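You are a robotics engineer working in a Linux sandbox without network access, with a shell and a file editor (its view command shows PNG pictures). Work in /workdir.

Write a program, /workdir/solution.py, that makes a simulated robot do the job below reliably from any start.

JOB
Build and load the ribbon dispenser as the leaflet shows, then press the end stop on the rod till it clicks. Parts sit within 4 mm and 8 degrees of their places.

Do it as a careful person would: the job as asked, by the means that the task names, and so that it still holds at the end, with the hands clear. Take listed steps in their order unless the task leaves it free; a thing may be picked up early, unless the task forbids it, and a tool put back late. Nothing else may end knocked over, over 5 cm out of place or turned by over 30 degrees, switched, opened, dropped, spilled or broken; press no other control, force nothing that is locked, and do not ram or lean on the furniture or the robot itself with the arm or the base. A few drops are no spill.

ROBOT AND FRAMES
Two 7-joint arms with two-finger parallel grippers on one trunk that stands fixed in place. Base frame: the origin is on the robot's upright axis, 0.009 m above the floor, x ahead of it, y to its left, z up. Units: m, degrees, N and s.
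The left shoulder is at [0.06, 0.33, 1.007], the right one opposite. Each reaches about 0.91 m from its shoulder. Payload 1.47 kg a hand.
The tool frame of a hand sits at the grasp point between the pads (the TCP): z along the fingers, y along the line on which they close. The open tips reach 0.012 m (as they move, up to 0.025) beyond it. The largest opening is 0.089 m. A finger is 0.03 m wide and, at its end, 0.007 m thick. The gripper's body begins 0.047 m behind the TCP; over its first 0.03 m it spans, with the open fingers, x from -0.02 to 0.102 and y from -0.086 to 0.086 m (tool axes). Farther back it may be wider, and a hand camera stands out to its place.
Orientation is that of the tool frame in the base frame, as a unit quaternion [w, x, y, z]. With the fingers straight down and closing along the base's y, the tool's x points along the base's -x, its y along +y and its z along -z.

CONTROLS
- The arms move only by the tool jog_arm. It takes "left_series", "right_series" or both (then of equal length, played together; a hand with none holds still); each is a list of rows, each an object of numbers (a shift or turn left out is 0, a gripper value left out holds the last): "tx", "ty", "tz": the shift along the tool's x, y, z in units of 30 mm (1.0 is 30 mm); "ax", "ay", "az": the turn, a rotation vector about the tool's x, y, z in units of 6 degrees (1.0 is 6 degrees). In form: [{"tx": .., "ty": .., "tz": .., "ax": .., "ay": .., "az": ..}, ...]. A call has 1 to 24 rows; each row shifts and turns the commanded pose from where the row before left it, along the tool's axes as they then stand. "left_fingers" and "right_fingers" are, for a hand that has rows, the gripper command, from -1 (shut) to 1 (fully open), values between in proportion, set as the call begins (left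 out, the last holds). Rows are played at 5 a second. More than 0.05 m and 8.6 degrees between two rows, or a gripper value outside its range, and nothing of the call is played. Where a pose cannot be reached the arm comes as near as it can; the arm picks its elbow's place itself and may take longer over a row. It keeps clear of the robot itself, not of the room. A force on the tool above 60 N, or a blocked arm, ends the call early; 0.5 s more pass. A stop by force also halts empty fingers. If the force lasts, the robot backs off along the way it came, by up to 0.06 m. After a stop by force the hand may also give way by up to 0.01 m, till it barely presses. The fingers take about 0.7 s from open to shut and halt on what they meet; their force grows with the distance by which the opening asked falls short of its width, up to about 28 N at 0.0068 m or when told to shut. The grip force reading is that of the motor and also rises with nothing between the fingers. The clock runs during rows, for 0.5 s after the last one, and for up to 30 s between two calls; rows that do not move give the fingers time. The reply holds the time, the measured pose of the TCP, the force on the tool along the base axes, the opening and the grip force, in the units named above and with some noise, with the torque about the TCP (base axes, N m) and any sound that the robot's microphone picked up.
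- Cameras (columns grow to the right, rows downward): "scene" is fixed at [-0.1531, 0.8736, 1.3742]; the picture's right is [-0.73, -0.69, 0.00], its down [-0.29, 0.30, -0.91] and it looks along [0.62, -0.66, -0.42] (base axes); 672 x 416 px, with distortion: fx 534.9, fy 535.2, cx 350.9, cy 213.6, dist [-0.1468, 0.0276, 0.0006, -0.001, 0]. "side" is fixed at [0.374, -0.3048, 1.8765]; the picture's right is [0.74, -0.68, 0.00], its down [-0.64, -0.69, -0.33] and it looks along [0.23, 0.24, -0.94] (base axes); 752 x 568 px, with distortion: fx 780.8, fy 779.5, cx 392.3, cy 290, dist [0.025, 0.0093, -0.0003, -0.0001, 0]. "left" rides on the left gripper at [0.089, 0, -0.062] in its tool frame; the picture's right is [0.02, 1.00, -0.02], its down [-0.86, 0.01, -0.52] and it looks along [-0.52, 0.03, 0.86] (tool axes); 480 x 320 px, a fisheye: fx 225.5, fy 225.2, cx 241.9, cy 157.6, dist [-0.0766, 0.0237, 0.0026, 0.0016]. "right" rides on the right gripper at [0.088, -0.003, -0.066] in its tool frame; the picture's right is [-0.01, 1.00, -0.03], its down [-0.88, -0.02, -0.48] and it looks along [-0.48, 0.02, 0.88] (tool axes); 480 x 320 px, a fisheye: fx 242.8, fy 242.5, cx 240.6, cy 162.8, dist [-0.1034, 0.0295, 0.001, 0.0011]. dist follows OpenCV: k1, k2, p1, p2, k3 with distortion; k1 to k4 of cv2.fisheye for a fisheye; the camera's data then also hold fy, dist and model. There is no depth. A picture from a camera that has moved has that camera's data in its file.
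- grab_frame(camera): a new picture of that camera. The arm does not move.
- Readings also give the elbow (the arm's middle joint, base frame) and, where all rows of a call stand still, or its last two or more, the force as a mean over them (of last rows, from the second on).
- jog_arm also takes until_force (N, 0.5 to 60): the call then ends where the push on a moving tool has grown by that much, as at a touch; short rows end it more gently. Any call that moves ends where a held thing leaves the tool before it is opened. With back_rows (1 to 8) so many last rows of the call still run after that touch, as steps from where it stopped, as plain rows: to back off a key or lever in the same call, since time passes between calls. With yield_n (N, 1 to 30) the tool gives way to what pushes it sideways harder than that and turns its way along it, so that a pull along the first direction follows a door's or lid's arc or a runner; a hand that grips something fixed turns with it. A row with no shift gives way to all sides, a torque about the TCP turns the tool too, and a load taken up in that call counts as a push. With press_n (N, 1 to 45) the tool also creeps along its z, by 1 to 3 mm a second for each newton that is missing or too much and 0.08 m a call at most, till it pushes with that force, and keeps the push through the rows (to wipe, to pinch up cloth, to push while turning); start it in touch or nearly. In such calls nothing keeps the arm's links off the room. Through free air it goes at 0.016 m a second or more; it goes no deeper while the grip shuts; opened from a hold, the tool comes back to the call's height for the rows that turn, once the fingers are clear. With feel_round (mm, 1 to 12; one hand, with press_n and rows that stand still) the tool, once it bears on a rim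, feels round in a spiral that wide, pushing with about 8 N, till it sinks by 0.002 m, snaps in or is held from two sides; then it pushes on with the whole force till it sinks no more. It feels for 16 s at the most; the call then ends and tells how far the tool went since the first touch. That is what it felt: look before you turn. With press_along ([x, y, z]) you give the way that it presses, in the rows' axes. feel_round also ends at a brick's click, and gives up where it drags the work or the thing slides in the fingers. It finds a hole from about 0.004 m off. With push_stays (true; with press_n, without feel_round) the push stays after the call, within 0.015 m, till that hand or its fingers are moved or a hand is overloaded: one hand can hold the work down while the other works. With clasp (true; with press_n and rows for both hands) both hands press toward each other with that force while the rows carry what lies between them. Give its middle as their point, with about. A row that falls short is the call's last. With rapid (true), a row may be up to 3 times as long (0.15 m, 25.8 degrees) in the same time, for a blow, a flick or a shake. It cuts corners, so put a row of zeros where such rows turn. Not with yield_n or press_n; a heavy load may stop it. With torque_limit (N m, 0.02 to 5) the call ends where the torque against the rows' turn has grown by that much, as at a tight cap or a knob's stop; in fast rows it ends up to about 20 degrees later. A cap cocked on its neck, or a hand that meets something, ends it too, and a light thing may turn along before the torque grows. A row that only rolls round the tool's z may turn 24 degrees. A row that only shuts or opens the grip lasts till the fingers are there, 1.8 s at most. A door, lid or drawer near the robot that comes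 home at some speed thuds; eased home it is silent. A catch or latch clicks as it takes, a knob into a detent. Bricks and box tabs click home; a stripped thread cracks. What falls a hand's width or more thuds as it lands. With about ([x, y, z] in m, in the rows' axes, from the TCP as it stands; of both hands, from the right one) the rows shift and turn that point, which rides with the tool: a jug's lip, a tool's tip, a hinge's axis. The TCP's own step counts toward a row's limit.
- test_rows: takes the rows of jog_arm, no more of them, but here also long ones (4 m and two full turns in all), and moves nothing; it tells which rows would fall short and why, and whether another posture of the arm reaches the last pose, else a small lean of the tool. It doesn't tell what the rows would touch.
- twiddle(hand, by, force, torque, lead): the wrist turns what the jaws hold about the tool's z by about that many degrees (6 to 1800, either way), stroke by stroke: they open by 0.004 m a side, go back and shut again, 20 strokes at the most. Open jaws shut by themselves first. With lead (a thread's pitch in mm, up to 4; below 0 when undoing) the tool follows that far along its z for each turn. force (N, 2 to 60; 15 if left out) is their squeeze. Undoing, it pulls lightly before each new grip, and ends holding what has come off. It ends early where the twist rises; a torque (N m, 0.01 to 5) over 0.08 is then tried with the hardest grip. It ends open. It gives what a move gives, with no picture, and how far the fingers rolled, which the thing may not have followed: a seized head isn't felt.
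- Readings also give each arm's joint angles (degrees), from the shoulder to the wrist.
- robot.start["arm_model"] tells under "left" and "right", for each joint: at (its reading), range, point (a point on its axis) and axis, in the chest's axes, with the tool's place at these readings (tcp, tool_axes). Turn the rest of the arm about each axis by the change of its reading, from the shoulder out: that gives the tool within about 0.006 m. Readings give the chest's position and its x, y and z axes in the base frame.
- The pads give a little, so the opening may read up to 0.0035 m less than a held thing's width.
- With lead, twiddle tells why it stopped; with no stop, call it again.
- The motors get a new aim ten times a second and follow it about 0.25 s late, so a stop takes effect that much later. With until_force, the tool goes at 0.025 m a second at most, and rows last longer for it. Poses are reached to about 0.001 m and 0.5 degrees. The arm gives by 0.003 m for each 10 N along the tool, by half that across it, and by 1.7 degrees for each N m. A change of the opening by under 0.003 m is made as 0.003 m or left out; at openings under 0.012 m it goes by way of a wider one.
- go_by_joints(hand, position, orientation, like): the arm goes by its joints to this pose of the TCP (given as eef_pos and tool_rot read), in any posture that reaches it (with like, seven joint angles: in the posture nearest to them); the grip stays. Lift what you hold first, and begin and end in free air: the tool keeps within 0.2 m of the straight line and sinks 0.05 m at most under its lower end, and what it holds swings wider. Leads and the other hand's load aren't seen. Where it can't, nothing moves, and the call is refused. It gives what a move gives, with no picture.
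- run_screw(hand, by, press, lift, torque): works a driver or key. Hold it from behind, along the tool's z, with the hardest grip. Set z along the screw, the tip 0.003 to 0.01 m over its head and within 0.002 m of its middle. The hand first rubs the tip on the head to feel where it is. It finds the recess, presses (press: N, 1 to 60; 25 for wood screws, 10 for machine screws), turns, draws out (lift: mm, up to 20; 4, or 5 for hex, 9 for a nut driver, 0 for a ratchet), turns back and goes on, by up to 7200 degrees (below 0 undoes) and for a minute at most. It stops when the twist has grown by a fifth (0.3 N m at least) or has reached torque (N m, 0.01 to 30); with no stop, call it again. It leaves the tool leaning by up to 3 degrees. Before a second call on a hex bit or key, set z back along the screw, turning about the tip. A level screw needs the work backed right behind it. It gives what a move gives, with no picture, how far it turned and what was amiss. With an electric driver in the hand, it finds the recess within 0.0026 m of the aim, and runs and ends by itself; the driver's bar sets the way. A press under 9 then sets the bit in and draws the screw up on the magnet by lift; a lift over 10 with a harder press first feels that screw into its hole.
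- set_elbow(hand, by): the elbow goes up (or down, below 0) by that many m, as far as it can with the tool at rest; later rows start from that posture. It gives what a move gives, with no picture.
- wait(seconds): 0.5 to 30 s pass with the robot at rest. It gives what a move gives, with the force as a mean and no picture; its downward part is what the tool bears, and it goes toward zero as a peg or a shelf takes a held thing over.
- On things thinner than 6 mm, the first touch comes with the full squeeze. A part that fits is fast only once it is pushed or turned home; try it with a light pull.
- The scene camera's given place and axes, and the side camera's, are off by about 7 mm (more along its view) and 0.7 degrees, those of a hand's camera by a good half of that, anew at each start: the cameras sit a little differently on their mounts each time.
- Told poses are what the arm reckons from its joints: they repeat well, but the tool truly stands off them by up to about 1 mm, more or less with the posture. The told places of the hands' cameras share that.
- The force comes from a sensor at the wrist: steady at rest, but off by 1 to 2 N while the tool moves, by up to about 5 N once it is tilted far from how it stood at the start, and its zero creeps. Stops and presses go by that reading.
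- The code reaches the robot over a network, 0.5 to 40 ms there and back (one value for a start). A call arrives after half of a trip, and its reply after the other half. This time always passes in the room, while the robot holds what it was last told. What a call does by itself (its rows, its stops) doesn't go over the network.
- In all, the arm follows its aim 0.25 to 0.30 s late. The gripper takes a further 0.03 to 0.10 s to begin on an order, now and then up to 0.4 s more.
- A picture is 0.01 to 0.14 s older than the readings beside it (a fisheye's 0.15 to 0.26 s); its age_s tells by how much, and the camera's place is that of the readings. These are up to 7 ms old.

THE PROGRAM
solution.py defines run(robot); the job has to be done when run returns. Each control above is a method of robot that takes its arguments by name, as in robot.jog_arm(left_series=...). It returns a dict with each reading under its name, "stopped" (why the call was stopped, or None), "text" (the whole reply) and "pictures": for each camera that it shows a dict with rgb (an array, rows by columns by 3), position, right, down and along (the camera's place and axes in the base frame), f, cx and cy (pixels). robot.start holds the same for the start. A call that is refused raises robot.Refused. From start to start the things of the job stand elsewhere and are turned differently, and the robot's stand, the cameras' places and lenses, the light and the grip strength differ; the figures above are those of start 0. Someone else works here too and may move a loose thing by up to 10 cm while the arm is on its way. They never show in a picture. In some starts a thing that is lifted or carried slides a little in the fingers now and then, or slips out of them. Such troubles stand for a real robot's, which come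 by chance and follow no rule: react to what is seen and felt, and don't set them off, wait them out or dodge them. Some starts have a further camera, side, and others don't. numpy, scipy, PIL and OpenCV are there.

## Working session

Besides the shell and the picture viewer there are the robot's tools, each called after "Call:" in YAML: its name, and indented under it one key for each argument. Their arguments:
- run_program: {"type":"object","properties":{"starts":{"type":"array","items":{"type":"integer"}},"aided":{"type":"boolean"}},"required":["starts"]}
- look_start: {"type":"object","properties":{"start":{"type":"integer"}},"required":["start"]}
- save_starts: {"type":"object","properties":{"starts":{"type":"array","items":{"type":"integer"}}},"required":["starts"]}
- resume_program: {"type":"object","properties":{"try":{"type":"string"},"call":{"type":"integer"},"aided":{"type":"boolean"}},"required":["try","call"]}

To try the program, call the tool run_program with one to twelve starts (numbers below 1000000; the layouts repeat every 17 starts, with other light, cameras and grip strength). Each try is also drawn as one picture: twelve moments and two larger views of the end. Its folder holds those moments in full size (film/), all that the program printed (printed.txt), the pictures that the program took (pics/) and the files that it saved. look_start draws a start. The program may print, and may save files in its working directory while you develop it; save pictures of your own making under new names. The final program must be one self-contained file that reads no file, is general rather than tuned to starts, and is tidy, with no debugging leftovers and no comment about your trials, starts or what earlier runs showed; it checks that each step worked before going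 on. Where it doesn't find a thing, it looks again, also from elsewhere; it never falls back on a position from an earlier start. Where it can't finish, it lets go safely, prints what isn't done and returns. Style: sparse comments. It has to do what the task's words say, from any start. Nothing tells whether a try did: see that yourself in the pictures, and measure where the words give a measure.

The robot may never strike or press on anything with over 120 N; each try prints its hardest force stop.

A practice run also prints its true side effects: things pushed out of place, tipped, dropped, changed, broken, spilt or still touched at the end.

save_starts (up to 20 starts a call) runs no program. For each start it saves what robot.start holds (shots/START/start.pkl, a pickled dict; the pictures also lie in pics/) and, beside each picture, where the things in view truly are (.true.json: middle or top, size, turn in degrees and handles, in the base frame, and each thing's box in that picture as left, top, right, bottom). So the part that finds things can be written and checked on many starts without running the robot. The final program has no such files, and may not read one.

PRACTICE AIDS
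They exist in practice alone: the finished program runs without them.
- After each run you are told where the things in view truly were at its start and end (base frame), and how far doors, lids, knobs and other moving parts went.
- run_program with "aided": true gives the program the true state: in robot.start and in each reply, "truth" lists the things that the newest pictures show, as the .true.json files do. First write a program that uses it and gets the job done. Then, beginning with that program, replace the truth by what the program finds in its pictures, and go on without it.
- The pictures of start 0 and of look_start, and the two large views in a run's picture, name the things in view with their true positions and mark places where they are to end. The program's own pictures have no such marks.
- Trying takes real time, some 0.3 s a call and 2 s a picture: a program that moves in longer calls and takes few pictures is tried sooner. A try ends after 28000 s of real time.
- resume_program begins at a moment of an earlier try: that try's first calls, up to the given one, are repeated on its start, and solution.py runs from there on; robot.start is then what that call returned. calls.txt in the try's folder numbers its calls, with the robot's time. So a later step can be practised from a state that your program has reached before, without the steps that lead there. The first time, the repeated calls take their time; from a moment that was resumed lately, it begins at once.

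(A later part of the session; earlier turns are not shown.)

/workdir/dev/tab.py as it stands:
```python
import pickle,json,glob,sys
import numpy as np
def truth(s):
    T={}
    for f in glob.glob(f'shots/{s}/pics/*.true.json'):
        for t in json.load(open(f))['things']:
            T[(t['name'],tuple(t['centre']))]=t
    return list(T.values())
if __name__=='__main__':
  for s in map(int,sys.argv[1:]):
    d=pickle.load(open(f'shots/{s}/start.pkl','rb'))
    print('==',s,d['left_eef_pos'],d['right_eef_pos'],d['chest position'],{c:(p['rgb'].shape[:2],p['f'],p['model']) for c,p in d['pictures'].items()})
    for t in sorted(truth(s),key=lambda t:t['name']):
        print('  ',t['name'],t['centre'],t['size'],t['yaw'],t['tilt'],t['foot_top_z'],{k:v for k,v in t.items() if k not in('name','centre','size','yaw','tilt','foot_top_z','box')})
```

View /workdir/v/a.png

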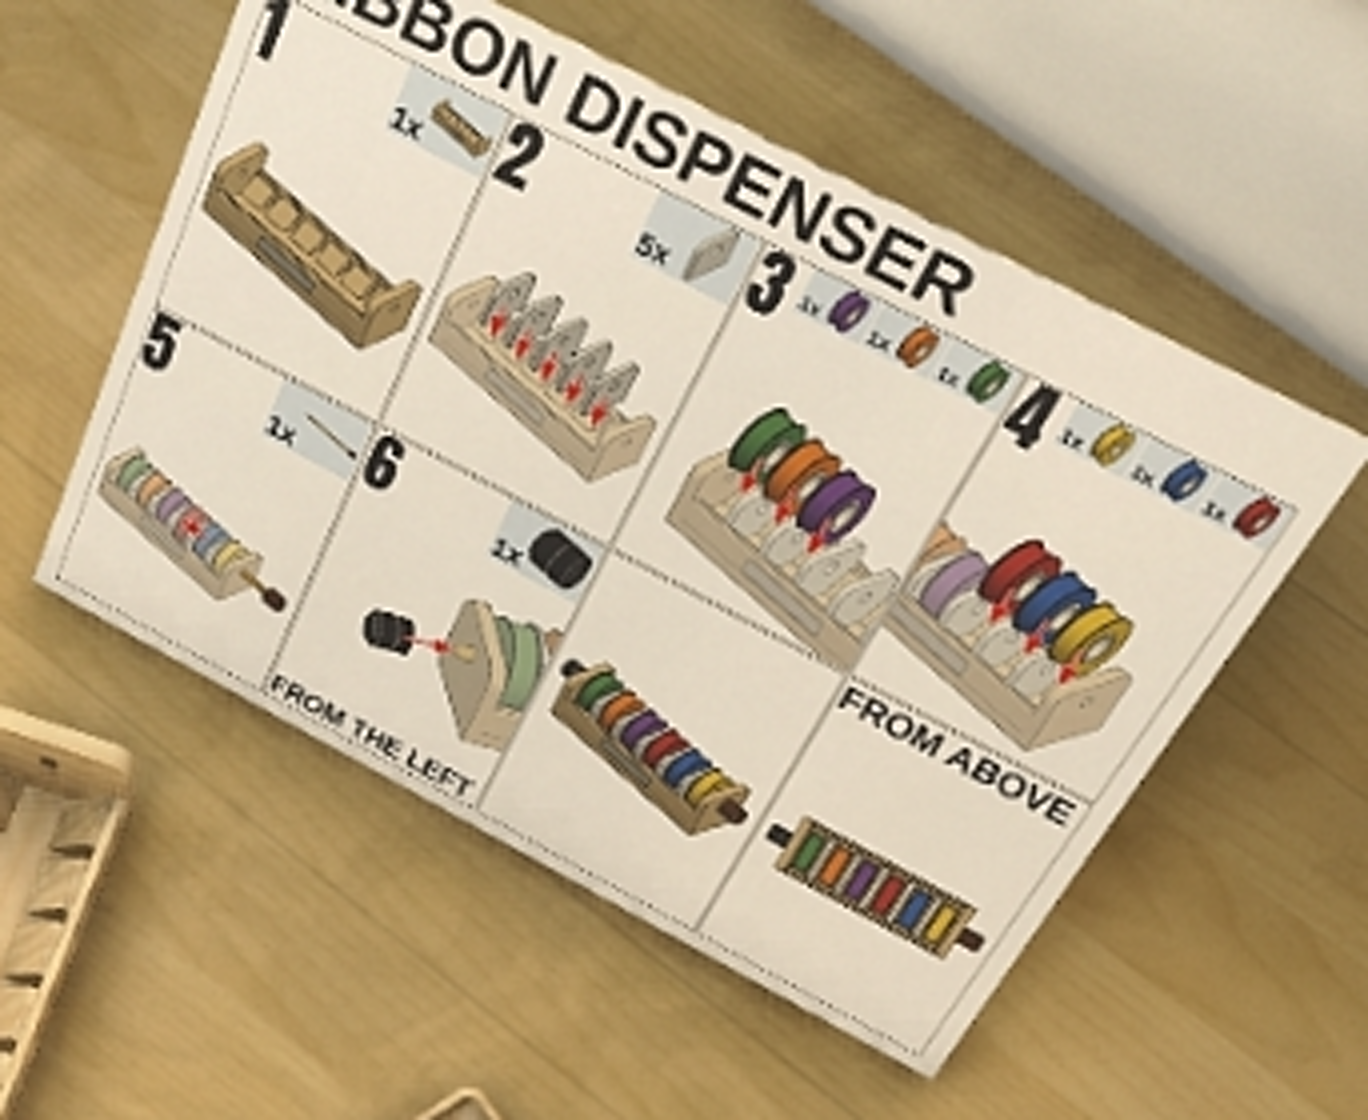

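View /workdir/v/b.png

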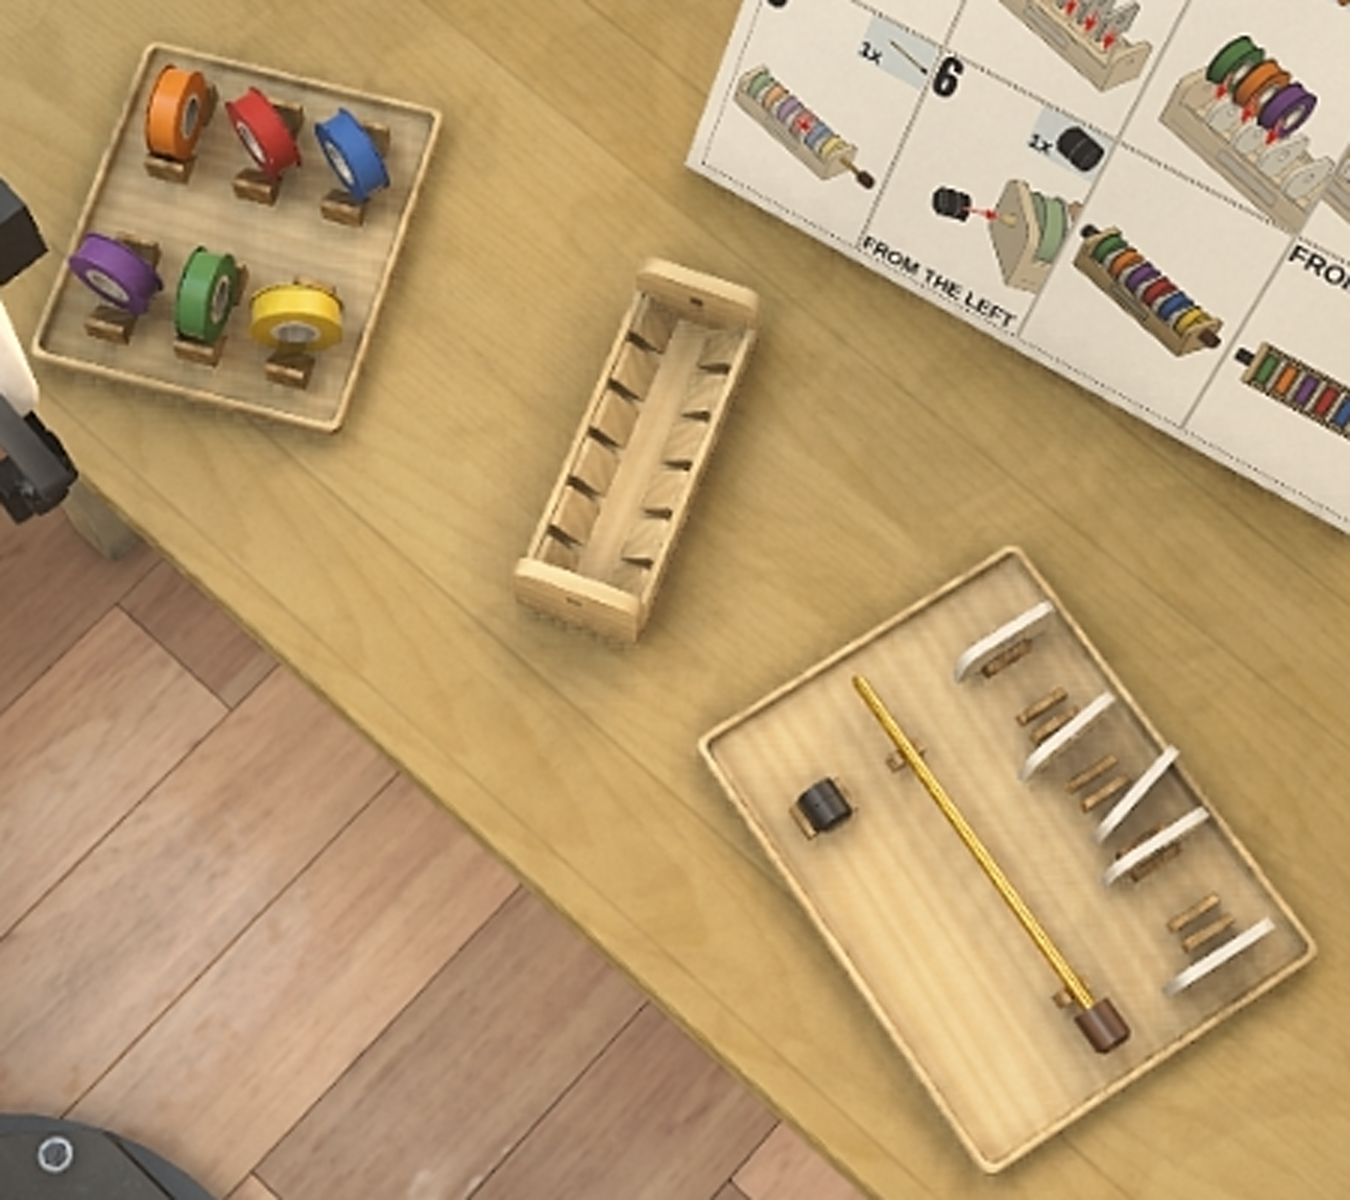

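```bash
cd /workdir; cat > dev/mont.py <<'E'
import pickle,cv2,sys,numpy as np
cam=sys.argv[1]; ss=list(map(int,sys.argv[3:]))
ims=[]
for s in ss:
    d=pickle.load(open(f'shots/{s}/start.pkl','rb'))
    if cam in d['pictures']:
        im=d['pictures'][cam]['rgb'][:,:,::-1].copy()
    else: print('no',cam,s); continue
    cv2.putText(im,str(s),(10,30),0,1,(0,0,255),2); ims.append(im)
n=2 if cam!='left' else 3
while len(ims)%n: ims.append(ims[0]*0)
cv2.imwrite(sys.argv[2],np.vstack([np.hstack(ims[i:i+n]) for i in range(0,len(ims),n)]))
E
python3 dev/mont.py side v/a.png 1 2 3 4; python3 dev/mont.py side v/b.png 5 6 7 8;python3 dev/mont.py side v/c.png 9 10 11 12;python3 dev/mont.py side v/d.png 13 14 15 16 17 18 19;  python3 dev/tab.py $(seq 0 19) | grep -E "==|base|rod|stop" | cut -c1-110
```

```text
== 0 [0.4369, 0.1536, 1.0194] [0.4425, -0.6766, 1.0084] [0.0003, -0.0001, 1.0072] {'scene': ((416, 672), 534.9
   dispenser base [0.705, 0.038, 0.738] [0.191, 0.069, 0.054] -153.0 0 [0.711, 0.765] {}
   dispenser rod [0.682, -0.238, 0.73] [0.02, 0.02, 0.225] -56.0 90 [0.72, 0.741] {}
   end stop [0.644, -0.166, 0.727] [0.02, 0.02, 0.022] -10.0 90 [0.717, 0.738] {}
== 1 [0.468, 0.2577, 0.9913] [0.4406, -0.6788, 1.0165] [0.0001, -0.0, 1.0071] {'scene': ((416, 672), 503.9, 'r
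   dispenser base [0.743, 0.033, 0.746] [0.194, 0.07, 0.055] -39.0 0 [0.719, 0.774] {}
   dispenser rod [0.684, -0.314, 0.739] [0.021, 0.021, 0.228] -156.0 90 [0.729, 0.749] {}
   end stop [0.623, -0.256, 0.736] [0.021, 0.021, 0.023] -172.0 90 [0.725, 0.746] {}
== 2 [0.4458, 0.2692, 0.9804] [0.574, -0.1805, 0.9758] [-0.0001, 0.0, 1.0071] {'scene': ((416, 672), 514.0, 'r
   dispenser base [0.744, 0.057, 0.744] [0.205, 0.074, 0.058] -142.0 0 [0.715, 0.773] {}
   dispenser rod [0.684, -0.192, 0.736] [0.022, 0.022, 0.241] -163.0 90 [0.725, 0.747] {}
   end stop [0.628, -0.123, 0.733] [0.022, 0.022, 0.024] -180.0 90 [0.722, 0.744] {}
== 3 [0.4441, 0.2334, 1.0745] [0.4796, -0.6314, 1.0447] [-0.0001, -0.0, 1.0069] {'scene': ((416, 672), 524.4, 
   dispenser base [0.661, 0.165, 0.749] [0.192, 0.069, 0.054] -27.0 0 [0.722, 0.777] {}
   dispenser rod [0.658, -0.224, 0.742] [0.021, 0.021, 0.226] -16.0 90 [0.732, 0.752] {}
   end stop [0.611, -0.156, 0.739] [0.021, 0.021, 0.022] 175.0 90 [0.729, 0.75] {}
== 4 [0.4712, 0.6421, 1.0205] [0.6035, -0.2768, 0.9801] [-0.0002, -0.0001, 1.0072] {'scene': ((416, 672), 506.
   dispenser base [0.724, -0.052, 0.738] [0.198, 0.071, 0.056] 57.0 0 [0.71, 0.766] {}
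   dispenser rod [0.619, -0.396, 0.73] [0.021, 0.021, 0.233] 16.0 90 [0.72, 0.741] {}
   end stop [0.569, -0.326, 0.727] [0.021, 0.021, 0.023] 178.0 90 [0.716, 0.738] {}
== 5 [0.4105, 0.2139, 1.0853] [0.4706, -0.643, 1.0585] [-0.0001, 0.0001, 1.0071] {'scene': ((416, 672), 494.0,
   dispenser base [0.683, 0.142, 0.755] [0.2, 0.072, 0.056] -16.0 0 [0.727, 0.783] {}
   dispenser rod [0.605, -0.244, 0.748] [0.021, 0.021, 0.234] -82.0 90 [0.737, 0.758] {}
   end stop [0.582, -0.161, 0.745] [0.021, 0.021, 0.023] 157.0 90 [0.734, 0.755] {}
== 6 [0.4531, 0.282, 1.0036] [0.475, -0.6369, 1.0273] [-0.0, -0.0001, 1.0072] {'scene': ((416, 672), 529.6, 'r
   dispenser base [0.729, 0.123, 0.741] [0.191, 0.069, 0.054] 110.0 0 [0.715, 0.768] {}
   dispenser rod [0.606, -0.226, 0.73] [0.02, 0.02, 0.224] 94.0 94 [0.712, 0.747] {}
   end stop [0.555, -0.163, 0.731] [0.02, 0.02, 0.022] -173.0 90 [0.72, 0.742] {}
== 7 [0.3856, 0.2562, 1.071] [0.4718, -0.6409, 0.9917] [-0.0, -0.0, 1.0072] {'scene': ((416, 672), 514.0, 'rad
   dispenser base [0.705, 0.093, 0.741] [0.195, 0.07, 0.055] 9.0 0 [0.713, 0.768] {}
   dispenser rod [0.696, -0.229, 0.733] [0.021, 0.021, 0.229] -36.0 90 [0.723, 0.744] {}
   end stop [0.62, -0.192, 0.73] [0.021, 0.021, 0.023] -155.0 90 [0.72, 0.741] {}
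== 8 [0.4679, 0.646, 0.9736] [0.5593, -0.3271, 0.9875] [0.0003, 0.0, 1.0069] {'scene': ((416, 672), 515.2, 'ra
   dispenser base [0.672, -0.05, 0.742] [0.191, 0.069, 0.054] 88.0 0 [0.715, 0.768] {}
   dispenser rod [0.627, -0.328, 0.734] [0.02, 0.02, 0.224] -65.0 90 [0.724, 0.744] {}
   end stop [0.582, -0.258, 0.731] [0.02, 0.02, 0.022] 175.0 90 [0.721, 0.742] {}
== 9 [0.5197, 0.565, 0.9852] [0.4987, -0.3496, 1.0161] [-0.0001, 0.0002, 1.007] {'scene': ((416, 672), 524.4, 
   dispenser base [0.72, -0.142, 0.752] [0.194, 0.07, 0.055] 143.0 0 [0.725, 0.78] {}
   dispenser rod [0.587, -0.508, 0.745] [0.021, 0.021, 0.227] 162.0 90 [0.735, 0.755] {}
   end stop [0.58, -0.425, 0.742] [0.021, 0.021, 0.023] 148.0 90 [0.732, 0.752] {}
== 10 [0.4637, 0.4778, 1.0201] [0.5452, -0.5065, 0.9731] [0.0, 0.0, 1.0071] {'scene': ((416, 672), 519.2, 'rad
   dispenser base [0.657, 0.296, 0.745] [0.197, 0.071, 0.056] -174.0 0 [0.717, 0.773] {}
   dispenser rod [0.676, -0.005, 0.737] [0.021, 0.021, 0.231] -59.0 90 [0.727, 0.748] {}
   end stop [0.622, 0.06, 0.734] [0.021, 0.021, 0.023] -178.0 90 [0.723, 0.745] {}
== 11 [0.4388, 0.1476, 1.0265] [0.4309, -0.2447, 1.055] [-0.0001, -0.0002, 1.007] {'scene': ((416, 672), 432.3
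   dispenser base [0.713, -0.028, 0.748] [0.201, 0.072, 0.057] -5.0 0 [0.72, 0.776] {}
   dispenser rod [0.607, -0.289, 0.74] [0.021, 0.021, 0.236] -86.0 90 [0.73, 0.751] {}
   end stop [0.588, -0.204, 0.737] [0.021, 0.021, 0.023] 153.0 90 [0.726, 0.748] {}
== 12 [0.528, -0.0124, 0.9864] [0.4565, -0.4591, 1.0692] [-0.0001, 0.0001, 1.007] {'scene': ((416, 672), 484.8
   dispenser base [0.665, -0.235, 0.739] [0.193, 0.069, 0.054] -167.0 0 [0.711, 0.766] {}
   dispenser rod [0.602, -0.518, 0.731] [0.021, 0.021, 0.227] 5.0 90 [0.721, 0.742] {}
   end stop [0.533, -0.471, 0.728] [0.021, 0.021, 0.022] -162.0 90 [0.718, 0.739] {}
== 13 [0.6238, 0.2214, 0.9696] [0.4968, -0.3643, 0.9758] [0.0, 0.0001, 1.0069] {'scene': ((416, 672), 503.9, '
   dispenser base [0.7, -0.102, 0.747] [0.199, 0.071, 0.056] -116.0 0 [0.719, 0.776] {}
   dispenser rod [0.606, -0.361, 0.74] [0.021, 0.021, 0.233] -175.0 90 [0.729, 0.751] {}
   end stop [0.567, -0.284, 0.737] [0.021, 0.021, 0.023] 168.0 90 [0.726, 0.748] {}
== 14 [0.3776, 0.5734, 1.0784] [0.3836, -0.2595, 1.0666] [0.0001, 0.0, 1.0068] {'scene': ((416, 672), 494.0, '
   dispenser base [0.687, -0.045, 0.75] [0.198, 0.071, 0.056] -91.0 0 [0.722, 0.778] {}
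   dispenser rod [0.595, -0.338, 0.743] [0.021, 0.021, 0.233] -11.0 90 [0.732, 0.753] {}
   end stop [0.54, -0.272, 0.74] [0.021, 0.021, 0.023] -179.0 90 [0.729, 0.75] {}
== 15 [0.5095, 0.5837, 0.9824] [0.4263, -0.3716, 1.0248] [-0.0001, -0.0001, 1.007] {'scene': ((416, 672), 516.
   dispenser base [0.735, -0.127, 0.757] [0.202, 0.072, 0.057] -139.0 0 [0.729, 0.786] {}
   dispenser rod [0.607, -0.473, 0.749] [0.022, 0.022, 0.237] -79.0 90 [0.739, 0.76] {}
   end stop [0.578, -0.391, 0.746] [0.022, 0.022, 0.024] 160.0 90 [0.735, 0.757] {}
== 16 [0.5052, 0.206, 0.9872] [0.4423, -0.6767, 1.0131] [0.0, 0.0002, 1.0071] {'scene': ((416, 672), 503.9, 'r
   dispenser base [0.695, 0.057, 0.743] [0.198, 0.071, 0.056] 179.0 0 [0.715, 0.771] {}
   dispenser rod [0.701, -0.253, 0.735] [0.021, 0.021, 0.233] -76.0 90 [0.725, 0.746] {}
   end stop [0.666, -0.174, 0.732] [0.021, 0.021, 0.023] 166.0 90 [0.721, 0.743] {}
== 17 [0.4663, 0.2606, 0.9651] [0.4422, -0.6769, 1.0086] [0.0, 0.0, 1.0069] {'scene': ((416, 672), 514.0, 'rad
   dispenser base [0.705, 0.038, 0.738] [0.191, 0.069, 0.054] -153.0 0 [0.711, 0.765] {}
   dispenser rod [0.682, -0.238, 0.73] [0.02, 0.02, 0.225] -56.0 90 [0.72, 0.741] {}
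   end stop [0.644, -0.166, 0.727] [0.02, 0.02, 0.022] -10.0 90 [0.717, 0.738] {}
== 18 [0.4835, 0.2359, 0.9919] [0.4403, -0.6792, 1.0171] [-0.0003, -0.0001, 1.007] {'scene': ((416, 672), 540.
   dispenser base [0.743, 0.033, 0.746] [0.194, 0.07, 0.055] -39.0 0 [0.719, 0.774] {}
   dispenser rod [0.684, -0.314, 0.739] [0.021, 0.021, 0.228] -156.0 90 [0.729, 0.749] {}
   end stop [0.623, -0.256, 0.736] [0.021, 0.021, 0.023] -172.0 90 [0.725, 0.746] {}
== 19 [0.4579, 0.2754, 0.9867] [0.4562, -0.6608, 1.0496] [0.0002, 0.0001, 1.007] {'scene': ((416, 672), 519.2,
   dispenser base [0.744, 0.057, 0.744] [0.205, 0.074, 0.058] -142.0 0 [0.715, 0.773] {}
   dispenser rod [0.684, -0.192, 0.736] [0.022, 0.022, 0.241] -163.0 90 [0.725, 0.747] {}
   end stop [0.628, -0.123, 0.733] [0.022, 0.022, 0.024] -180.0 90 [0.722, 0.744] {}
```

View /workdir/v/a.png

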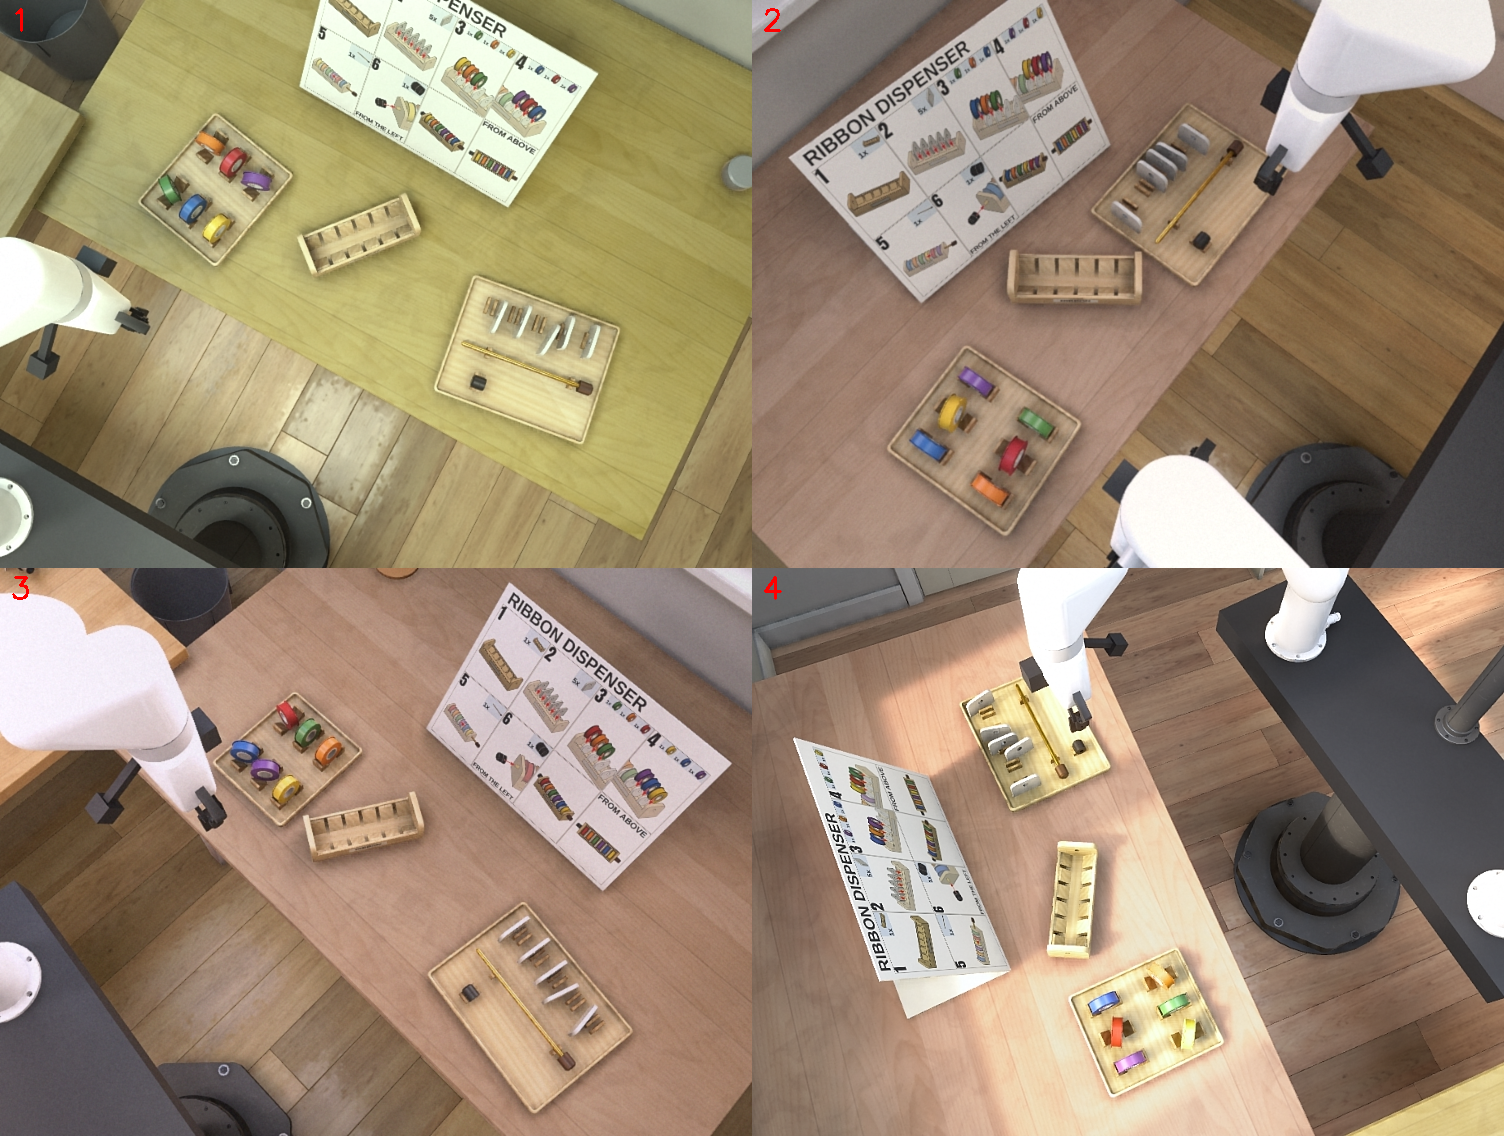

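View /workdir/v/b.png

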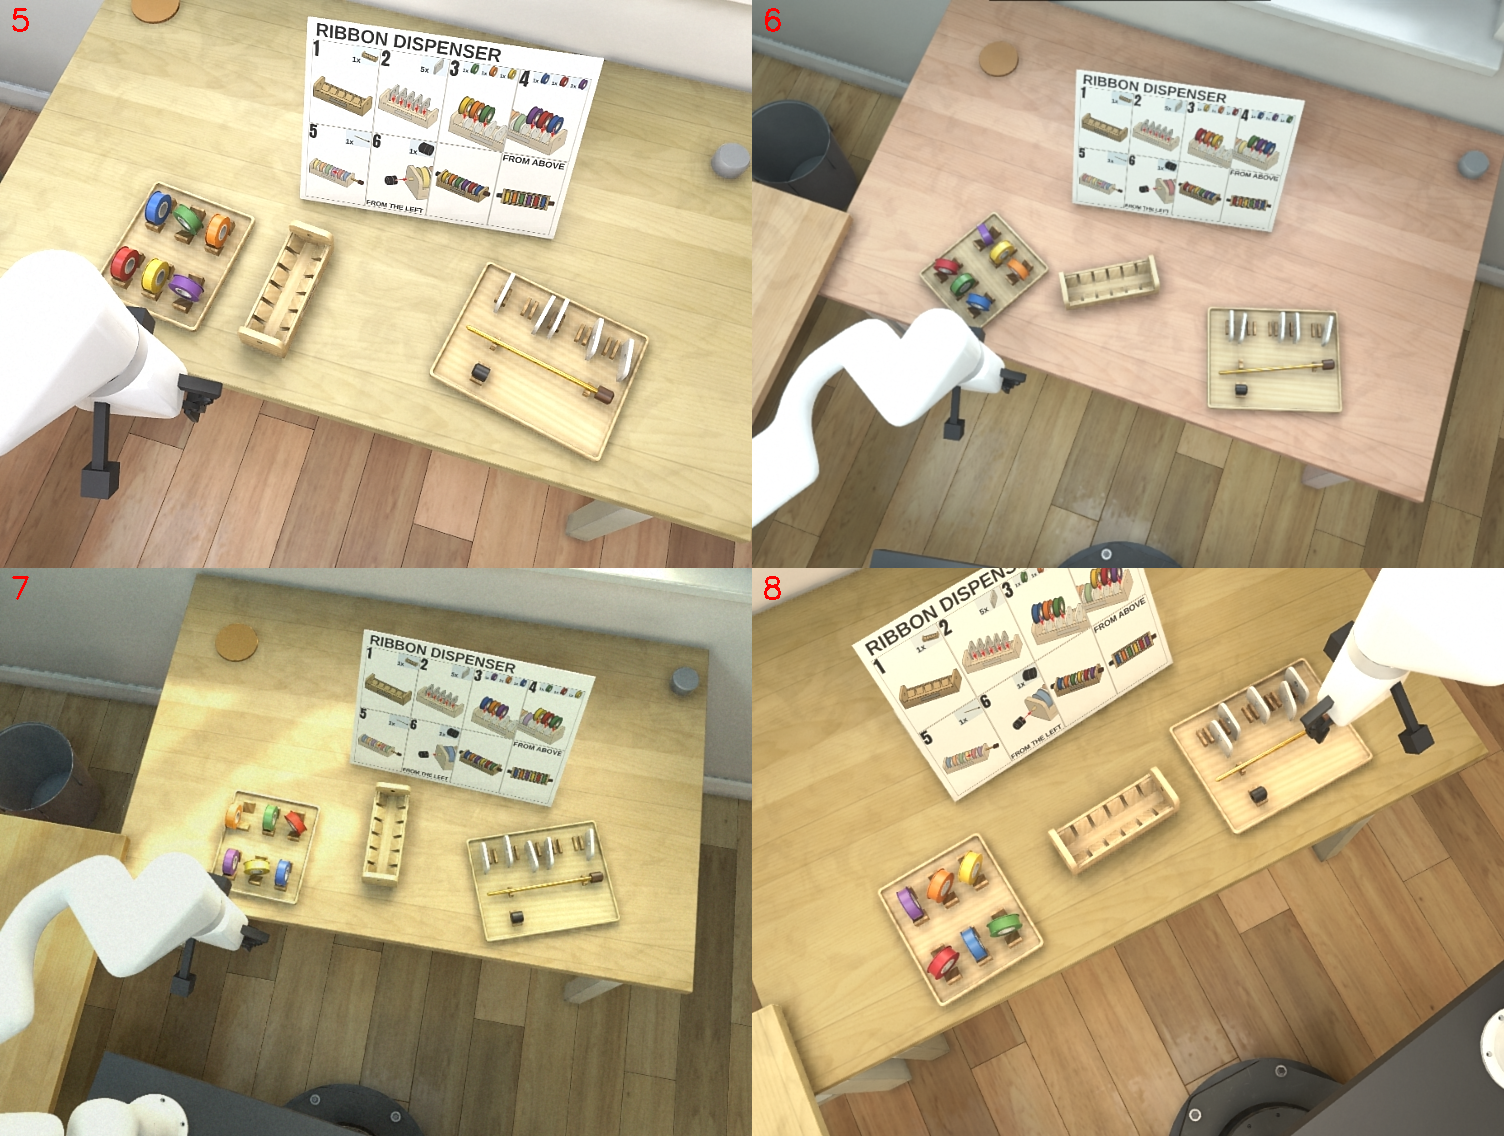

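View /workdir/v/c.png

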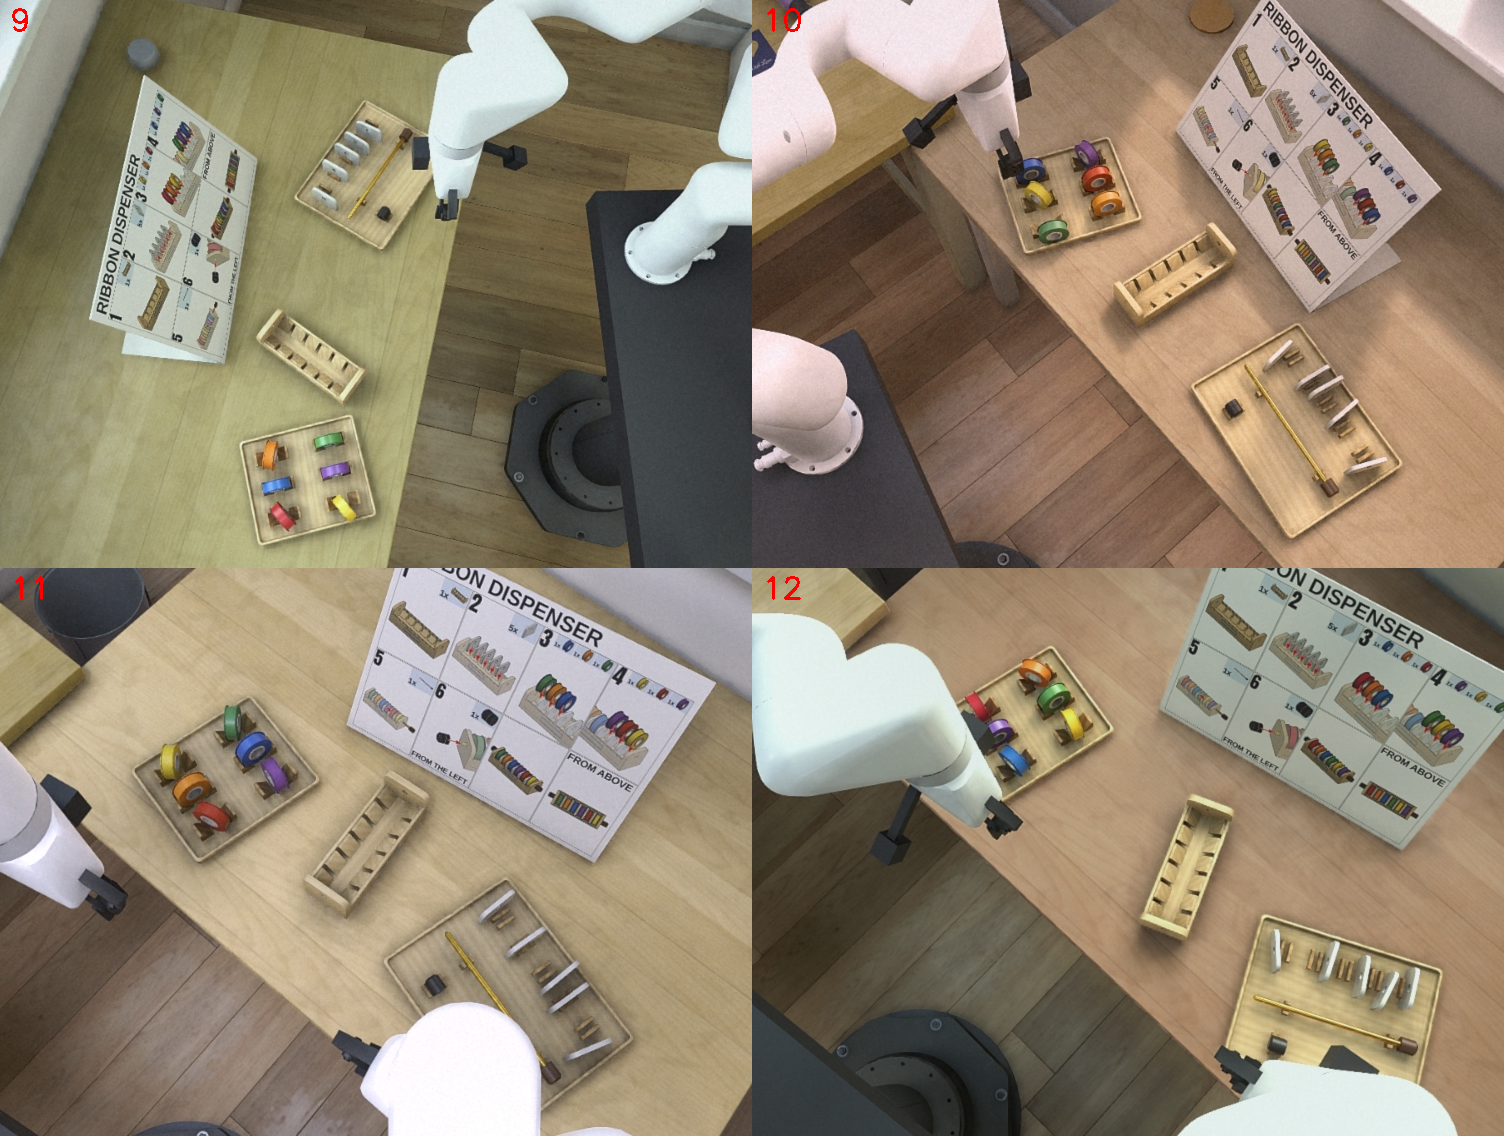

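View /workdir/v/d.png

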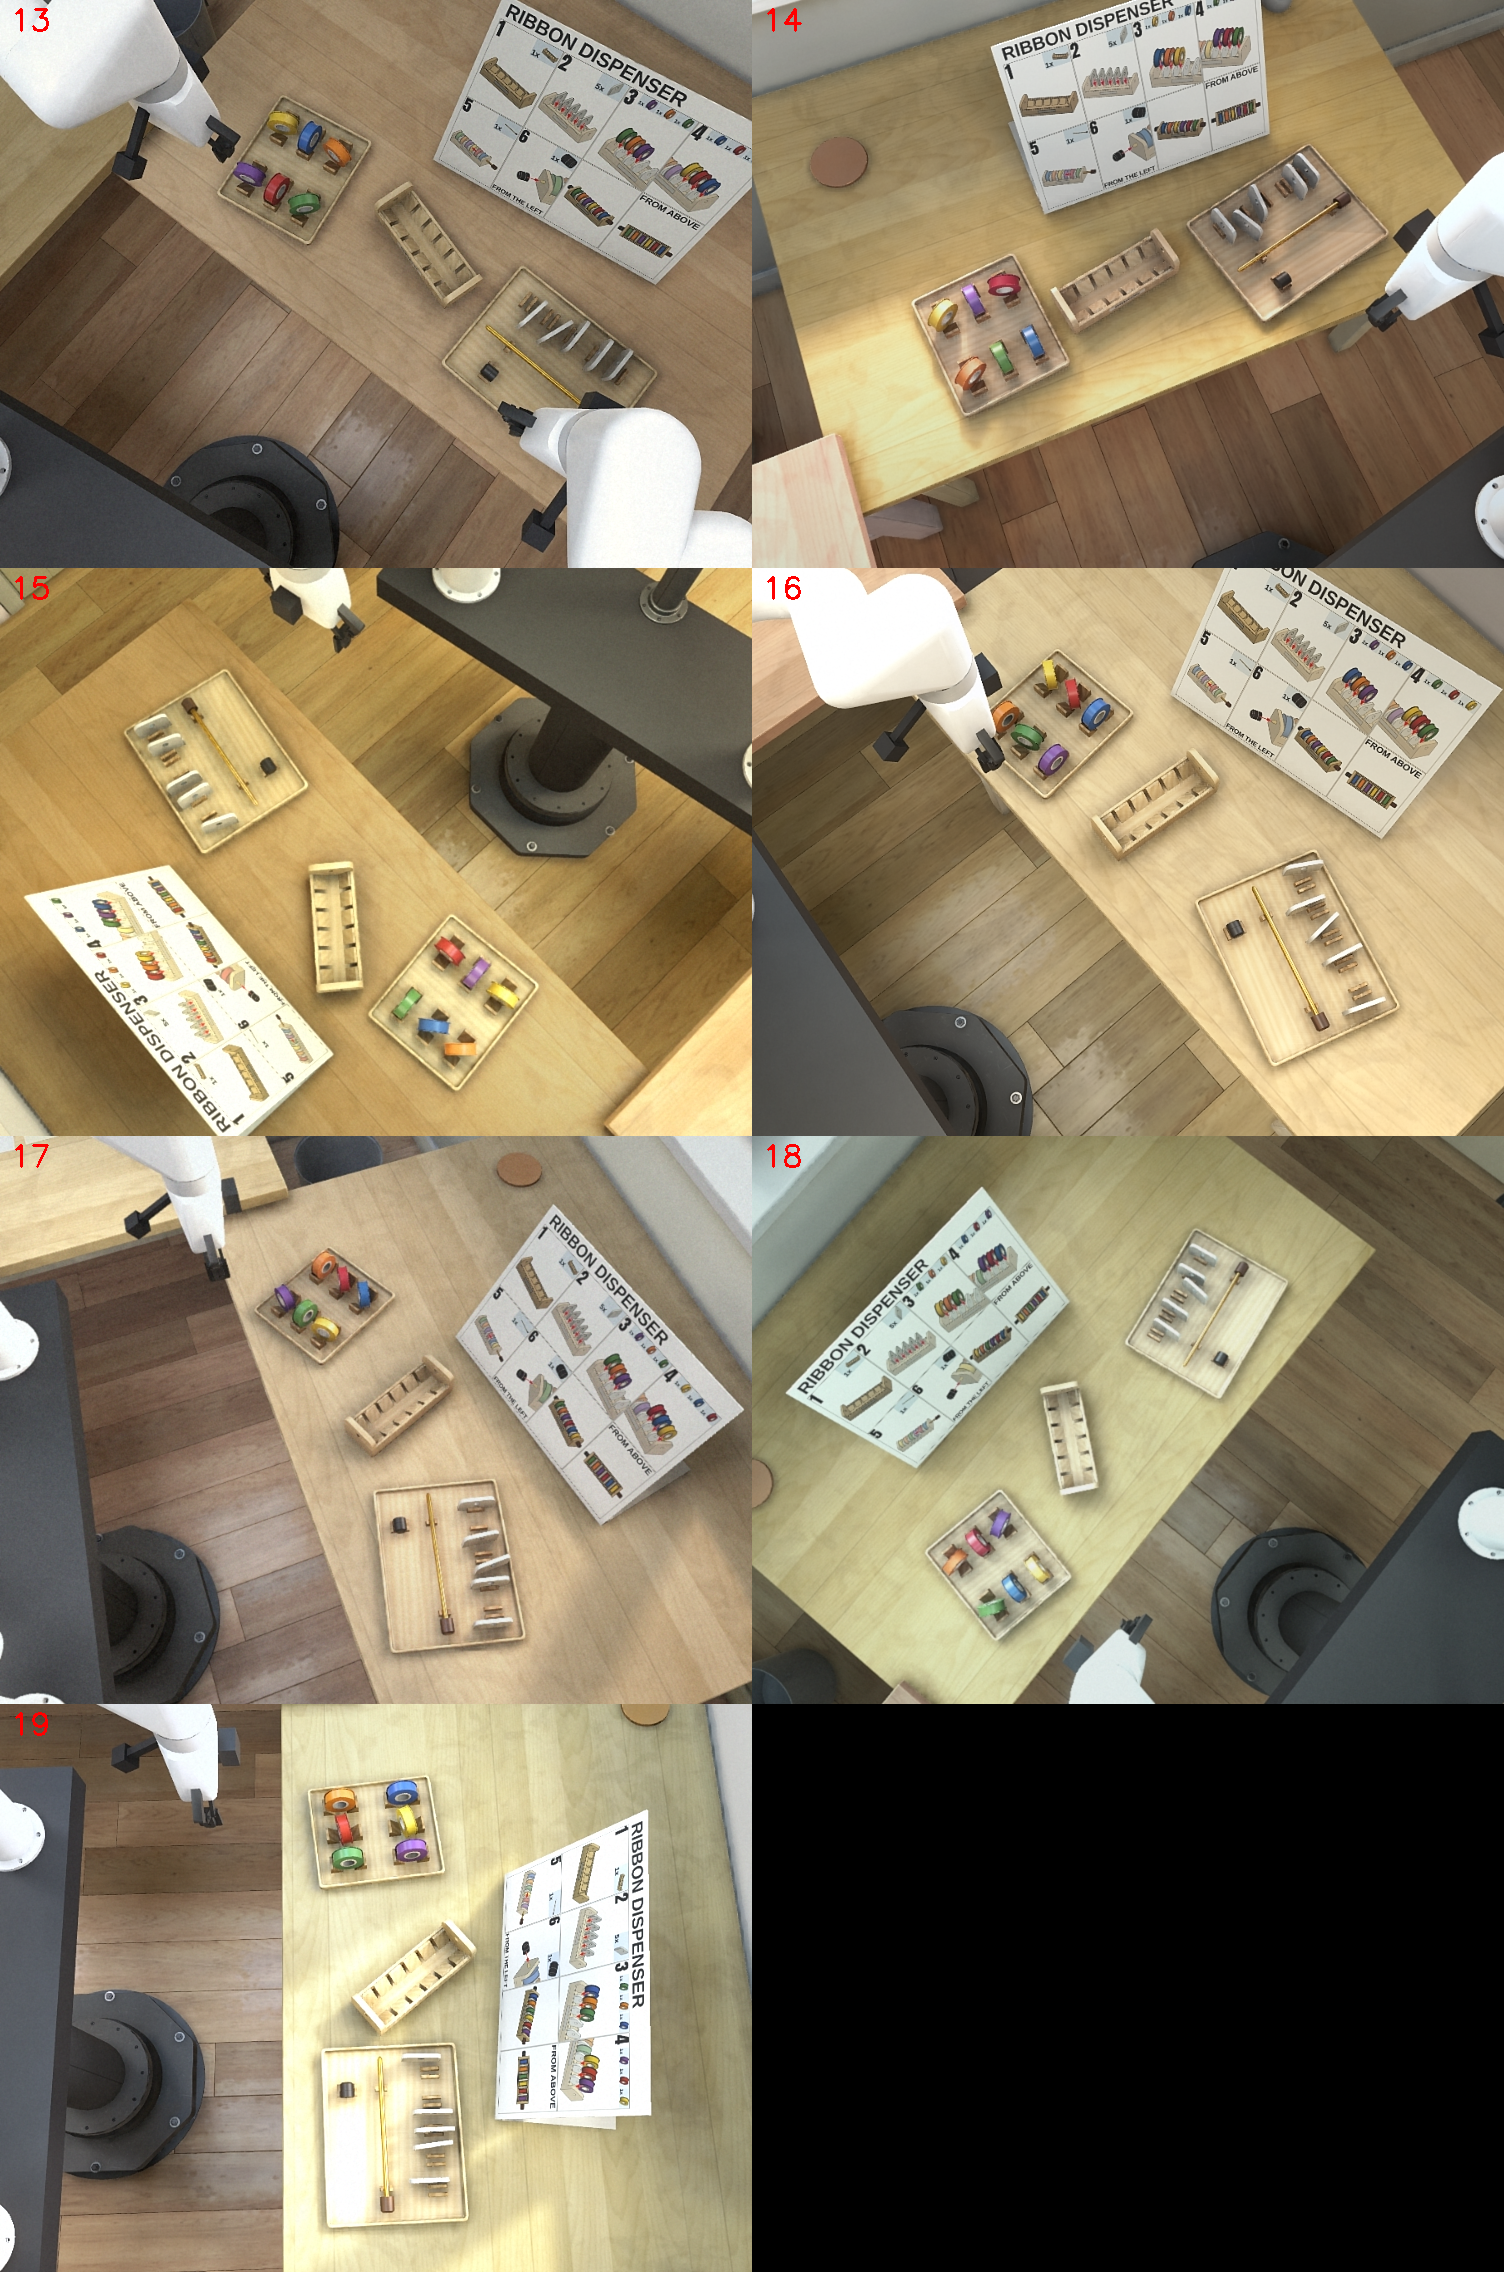

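```bash
cd /workdir; cat > dev/base0.py <<'E'
import numpy as np, cv2, pickle, time
from scipy.spatial.transform import Rotation as Rot

def q2R(q): return Rot.from_quat([q[1],q[2],q[3],q[0]]).as_matrix()
def R2q(R):
    q=Rot.from_matrix(R).as_quat(); return [float(q[3]),float(q[0]),float(q[1]),float(q[2])]
def Rz(a): return Rot.from_euler('z',a,degrees=True).as_matrix()
def Ry(a): return Rot.from_euler('y',a,degrees=True).as_matrix()
def Rx(a): return Rot.from_euler('x',a,degrees=True).as_matrix()
DOWN=np.diag([-1.,1,-1])
def down(yaw,pitch=0): return Rz(yaw)@Ry(pitch)@DOWN
def wrap(a,p=360): return (a+p/2)%p-p/2
class Bot:
    def __init__(s,robot):
        s.r=robot; s.last=robot.start; s.shots=[]; s.truth={}
        s.note(robot.start)
    def note(s,r):
        s.last=r
        if 'truth' in r and r['truth']:
            T=r['truth']
            s.rawtruth=T
    def pose(s,h): return np.array(s.last[h+'_eef_pos']),q2R(s.last[h+'_tool_rot'])
    def rows(s,p0,R0,p,R,step=0.04,turn=8):
        rv=Rot.from_matrix(R0.T@R).as_rotvec()
        n=max(1,int(np.ceil(max(np.linalg.norm(p-p0)/step,np.degrees(np.linalg.norm(rv))/turn))))
        out=[]
        for i in range(n):
            Ri=R0@Rot.from_rotvec(rv*i/n).as_matrix()
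            t=Ri.T@(p-p0)/n/0.03; a=np.degrees(rv)/n/6
            out.append(dict(zip(('tx','ty','tz','ax','ay','az'),map(float,[*t,*a]))))
        return out
    def move(s,h,p=None,R=None,grip=None,step=0.04,turn=8,hold=0,**kw):
        p0,R0=s.pose(h)
        p=p0 if p is None else np.array(p,float); R=R0 if R is None else R
        rows=s.rows(p0,R0,p,R,step,turn)+[{'tx':0.0}]*hold
        for i in range(0,len(rows),24):
            a={h+'_series':rows[i:i+24]}
            if grip is not None: a[h+'_fingers']=float(np.clip(grip/0.089*2-1,-1,1))
            s.note(s.r.jog_arm(**a,**kw))
            if s.last['stopped']: print('stopped',s.last['stopped']); break
        return s.last
    def snap(s,c,tag=''):
        r=s.r.grab_frame(camera=c); s.note(r)
        d=dict(r['pictures'][c]); d['cam']=c; d['tag']=tag; d['truth']=r.get('truth')
        d['read']={k:v for k,v in r.items() if k not in('pictures','text','truth')}
        s.shots.append(d); return d
    def save(s): pickle.dump(s.shots,open('shots.pkl','wb'))
E
cat > dev/p1.py <<'E'
def run(robot):
    b=Bot(robot)
    print(robot.start['truth'])
    T=robot.start['truth']
    T=T['things'] if isinstance(T,dict) else T
    base=[t for t in T if t['name']=='dispenser base'][0]
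    c=np.array(base['centre']); yaw=base['yaw']
    def look(h,c,yaw,pitch,dist):
        R=down(yaw,pitch)
        cam=np.array([0.089,0,-0.062]); al=np.array([-0.3,0,0.95]); al/=np.linalg.norm(al)
        p=c-R@(cam+al*dist)
        t=time.time(); r=b.move(h,p,R); 
        print('want',p.round(4),'got',r[h+'_eef_pos'],np.degrees(Rot.from_matrix(R.T@b.pose(h)[1]).as_rotvec()).round(2),r[h+'_joint angles'],list(r['pictures']),time.time()-t,r['time'])
        t=time.time();b.snap(h); print(time.time()-t,b.last['time'],b.last[h+'_eef_pos'])
    try:
        r=b.move('left',[0.45,0.45,1.0]); print(r['text']); print(r.keys())
        r=b.move('right',[0.55,-0.2,1.0]); b.snap('right'); print(b.last['text'],b.last.keys())
        look('right',c,27,0,0.25)
        look('right',c,27,0,0.17)
        look('right',c,27,20,0.15)
        look('right',c,27,-25,0.22)
        look('right',c,70,0,0.17)
        look('right',c,117,0,0.17)
        look('right',c,117,20,0.14)
        look('right',c,117,-20,0.2)
        look('right',c,27,0,0.2)
        look('right',c,-20,0,0.17)
        look('right',c,-63,0,0.17)
        look('right',c,-63,-20,0.2)
        look('right',c,0,0,0.25)
        d=np.array([0.755,-0.25,0.735])
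        look('right',d,0,0,0.25)
        look('right',d,0,0,0.16)
        look('right',d,60,0,0.17)
        look('right',d+[0,-0.08,0],80,-20,0.18)
        look('right',np.array([0.644,-0.166,0.727]),80,-20,0.18)
        look('right',np.array([0.644,-0.166,0.727]),0,0,0.15)
        look('right',np.array([0.644,-0.166,0.727]),-80,-20,0.18)
        look('right',np.array([0.644,-0.166,0.727]),0,0,0.25)
        for g in (0.05,0.02,0.0):
            r=b.move('right',grip=g,hold=3); print(g,r['right_gripper_width'],r['right_grasp_force']); b.snap('right')
        b.snap('scene'); b.snap('side')
    finally: b.save()
E
cat dev/base0.py dev/p1.py > solution.py
```

```text
(no output)
```

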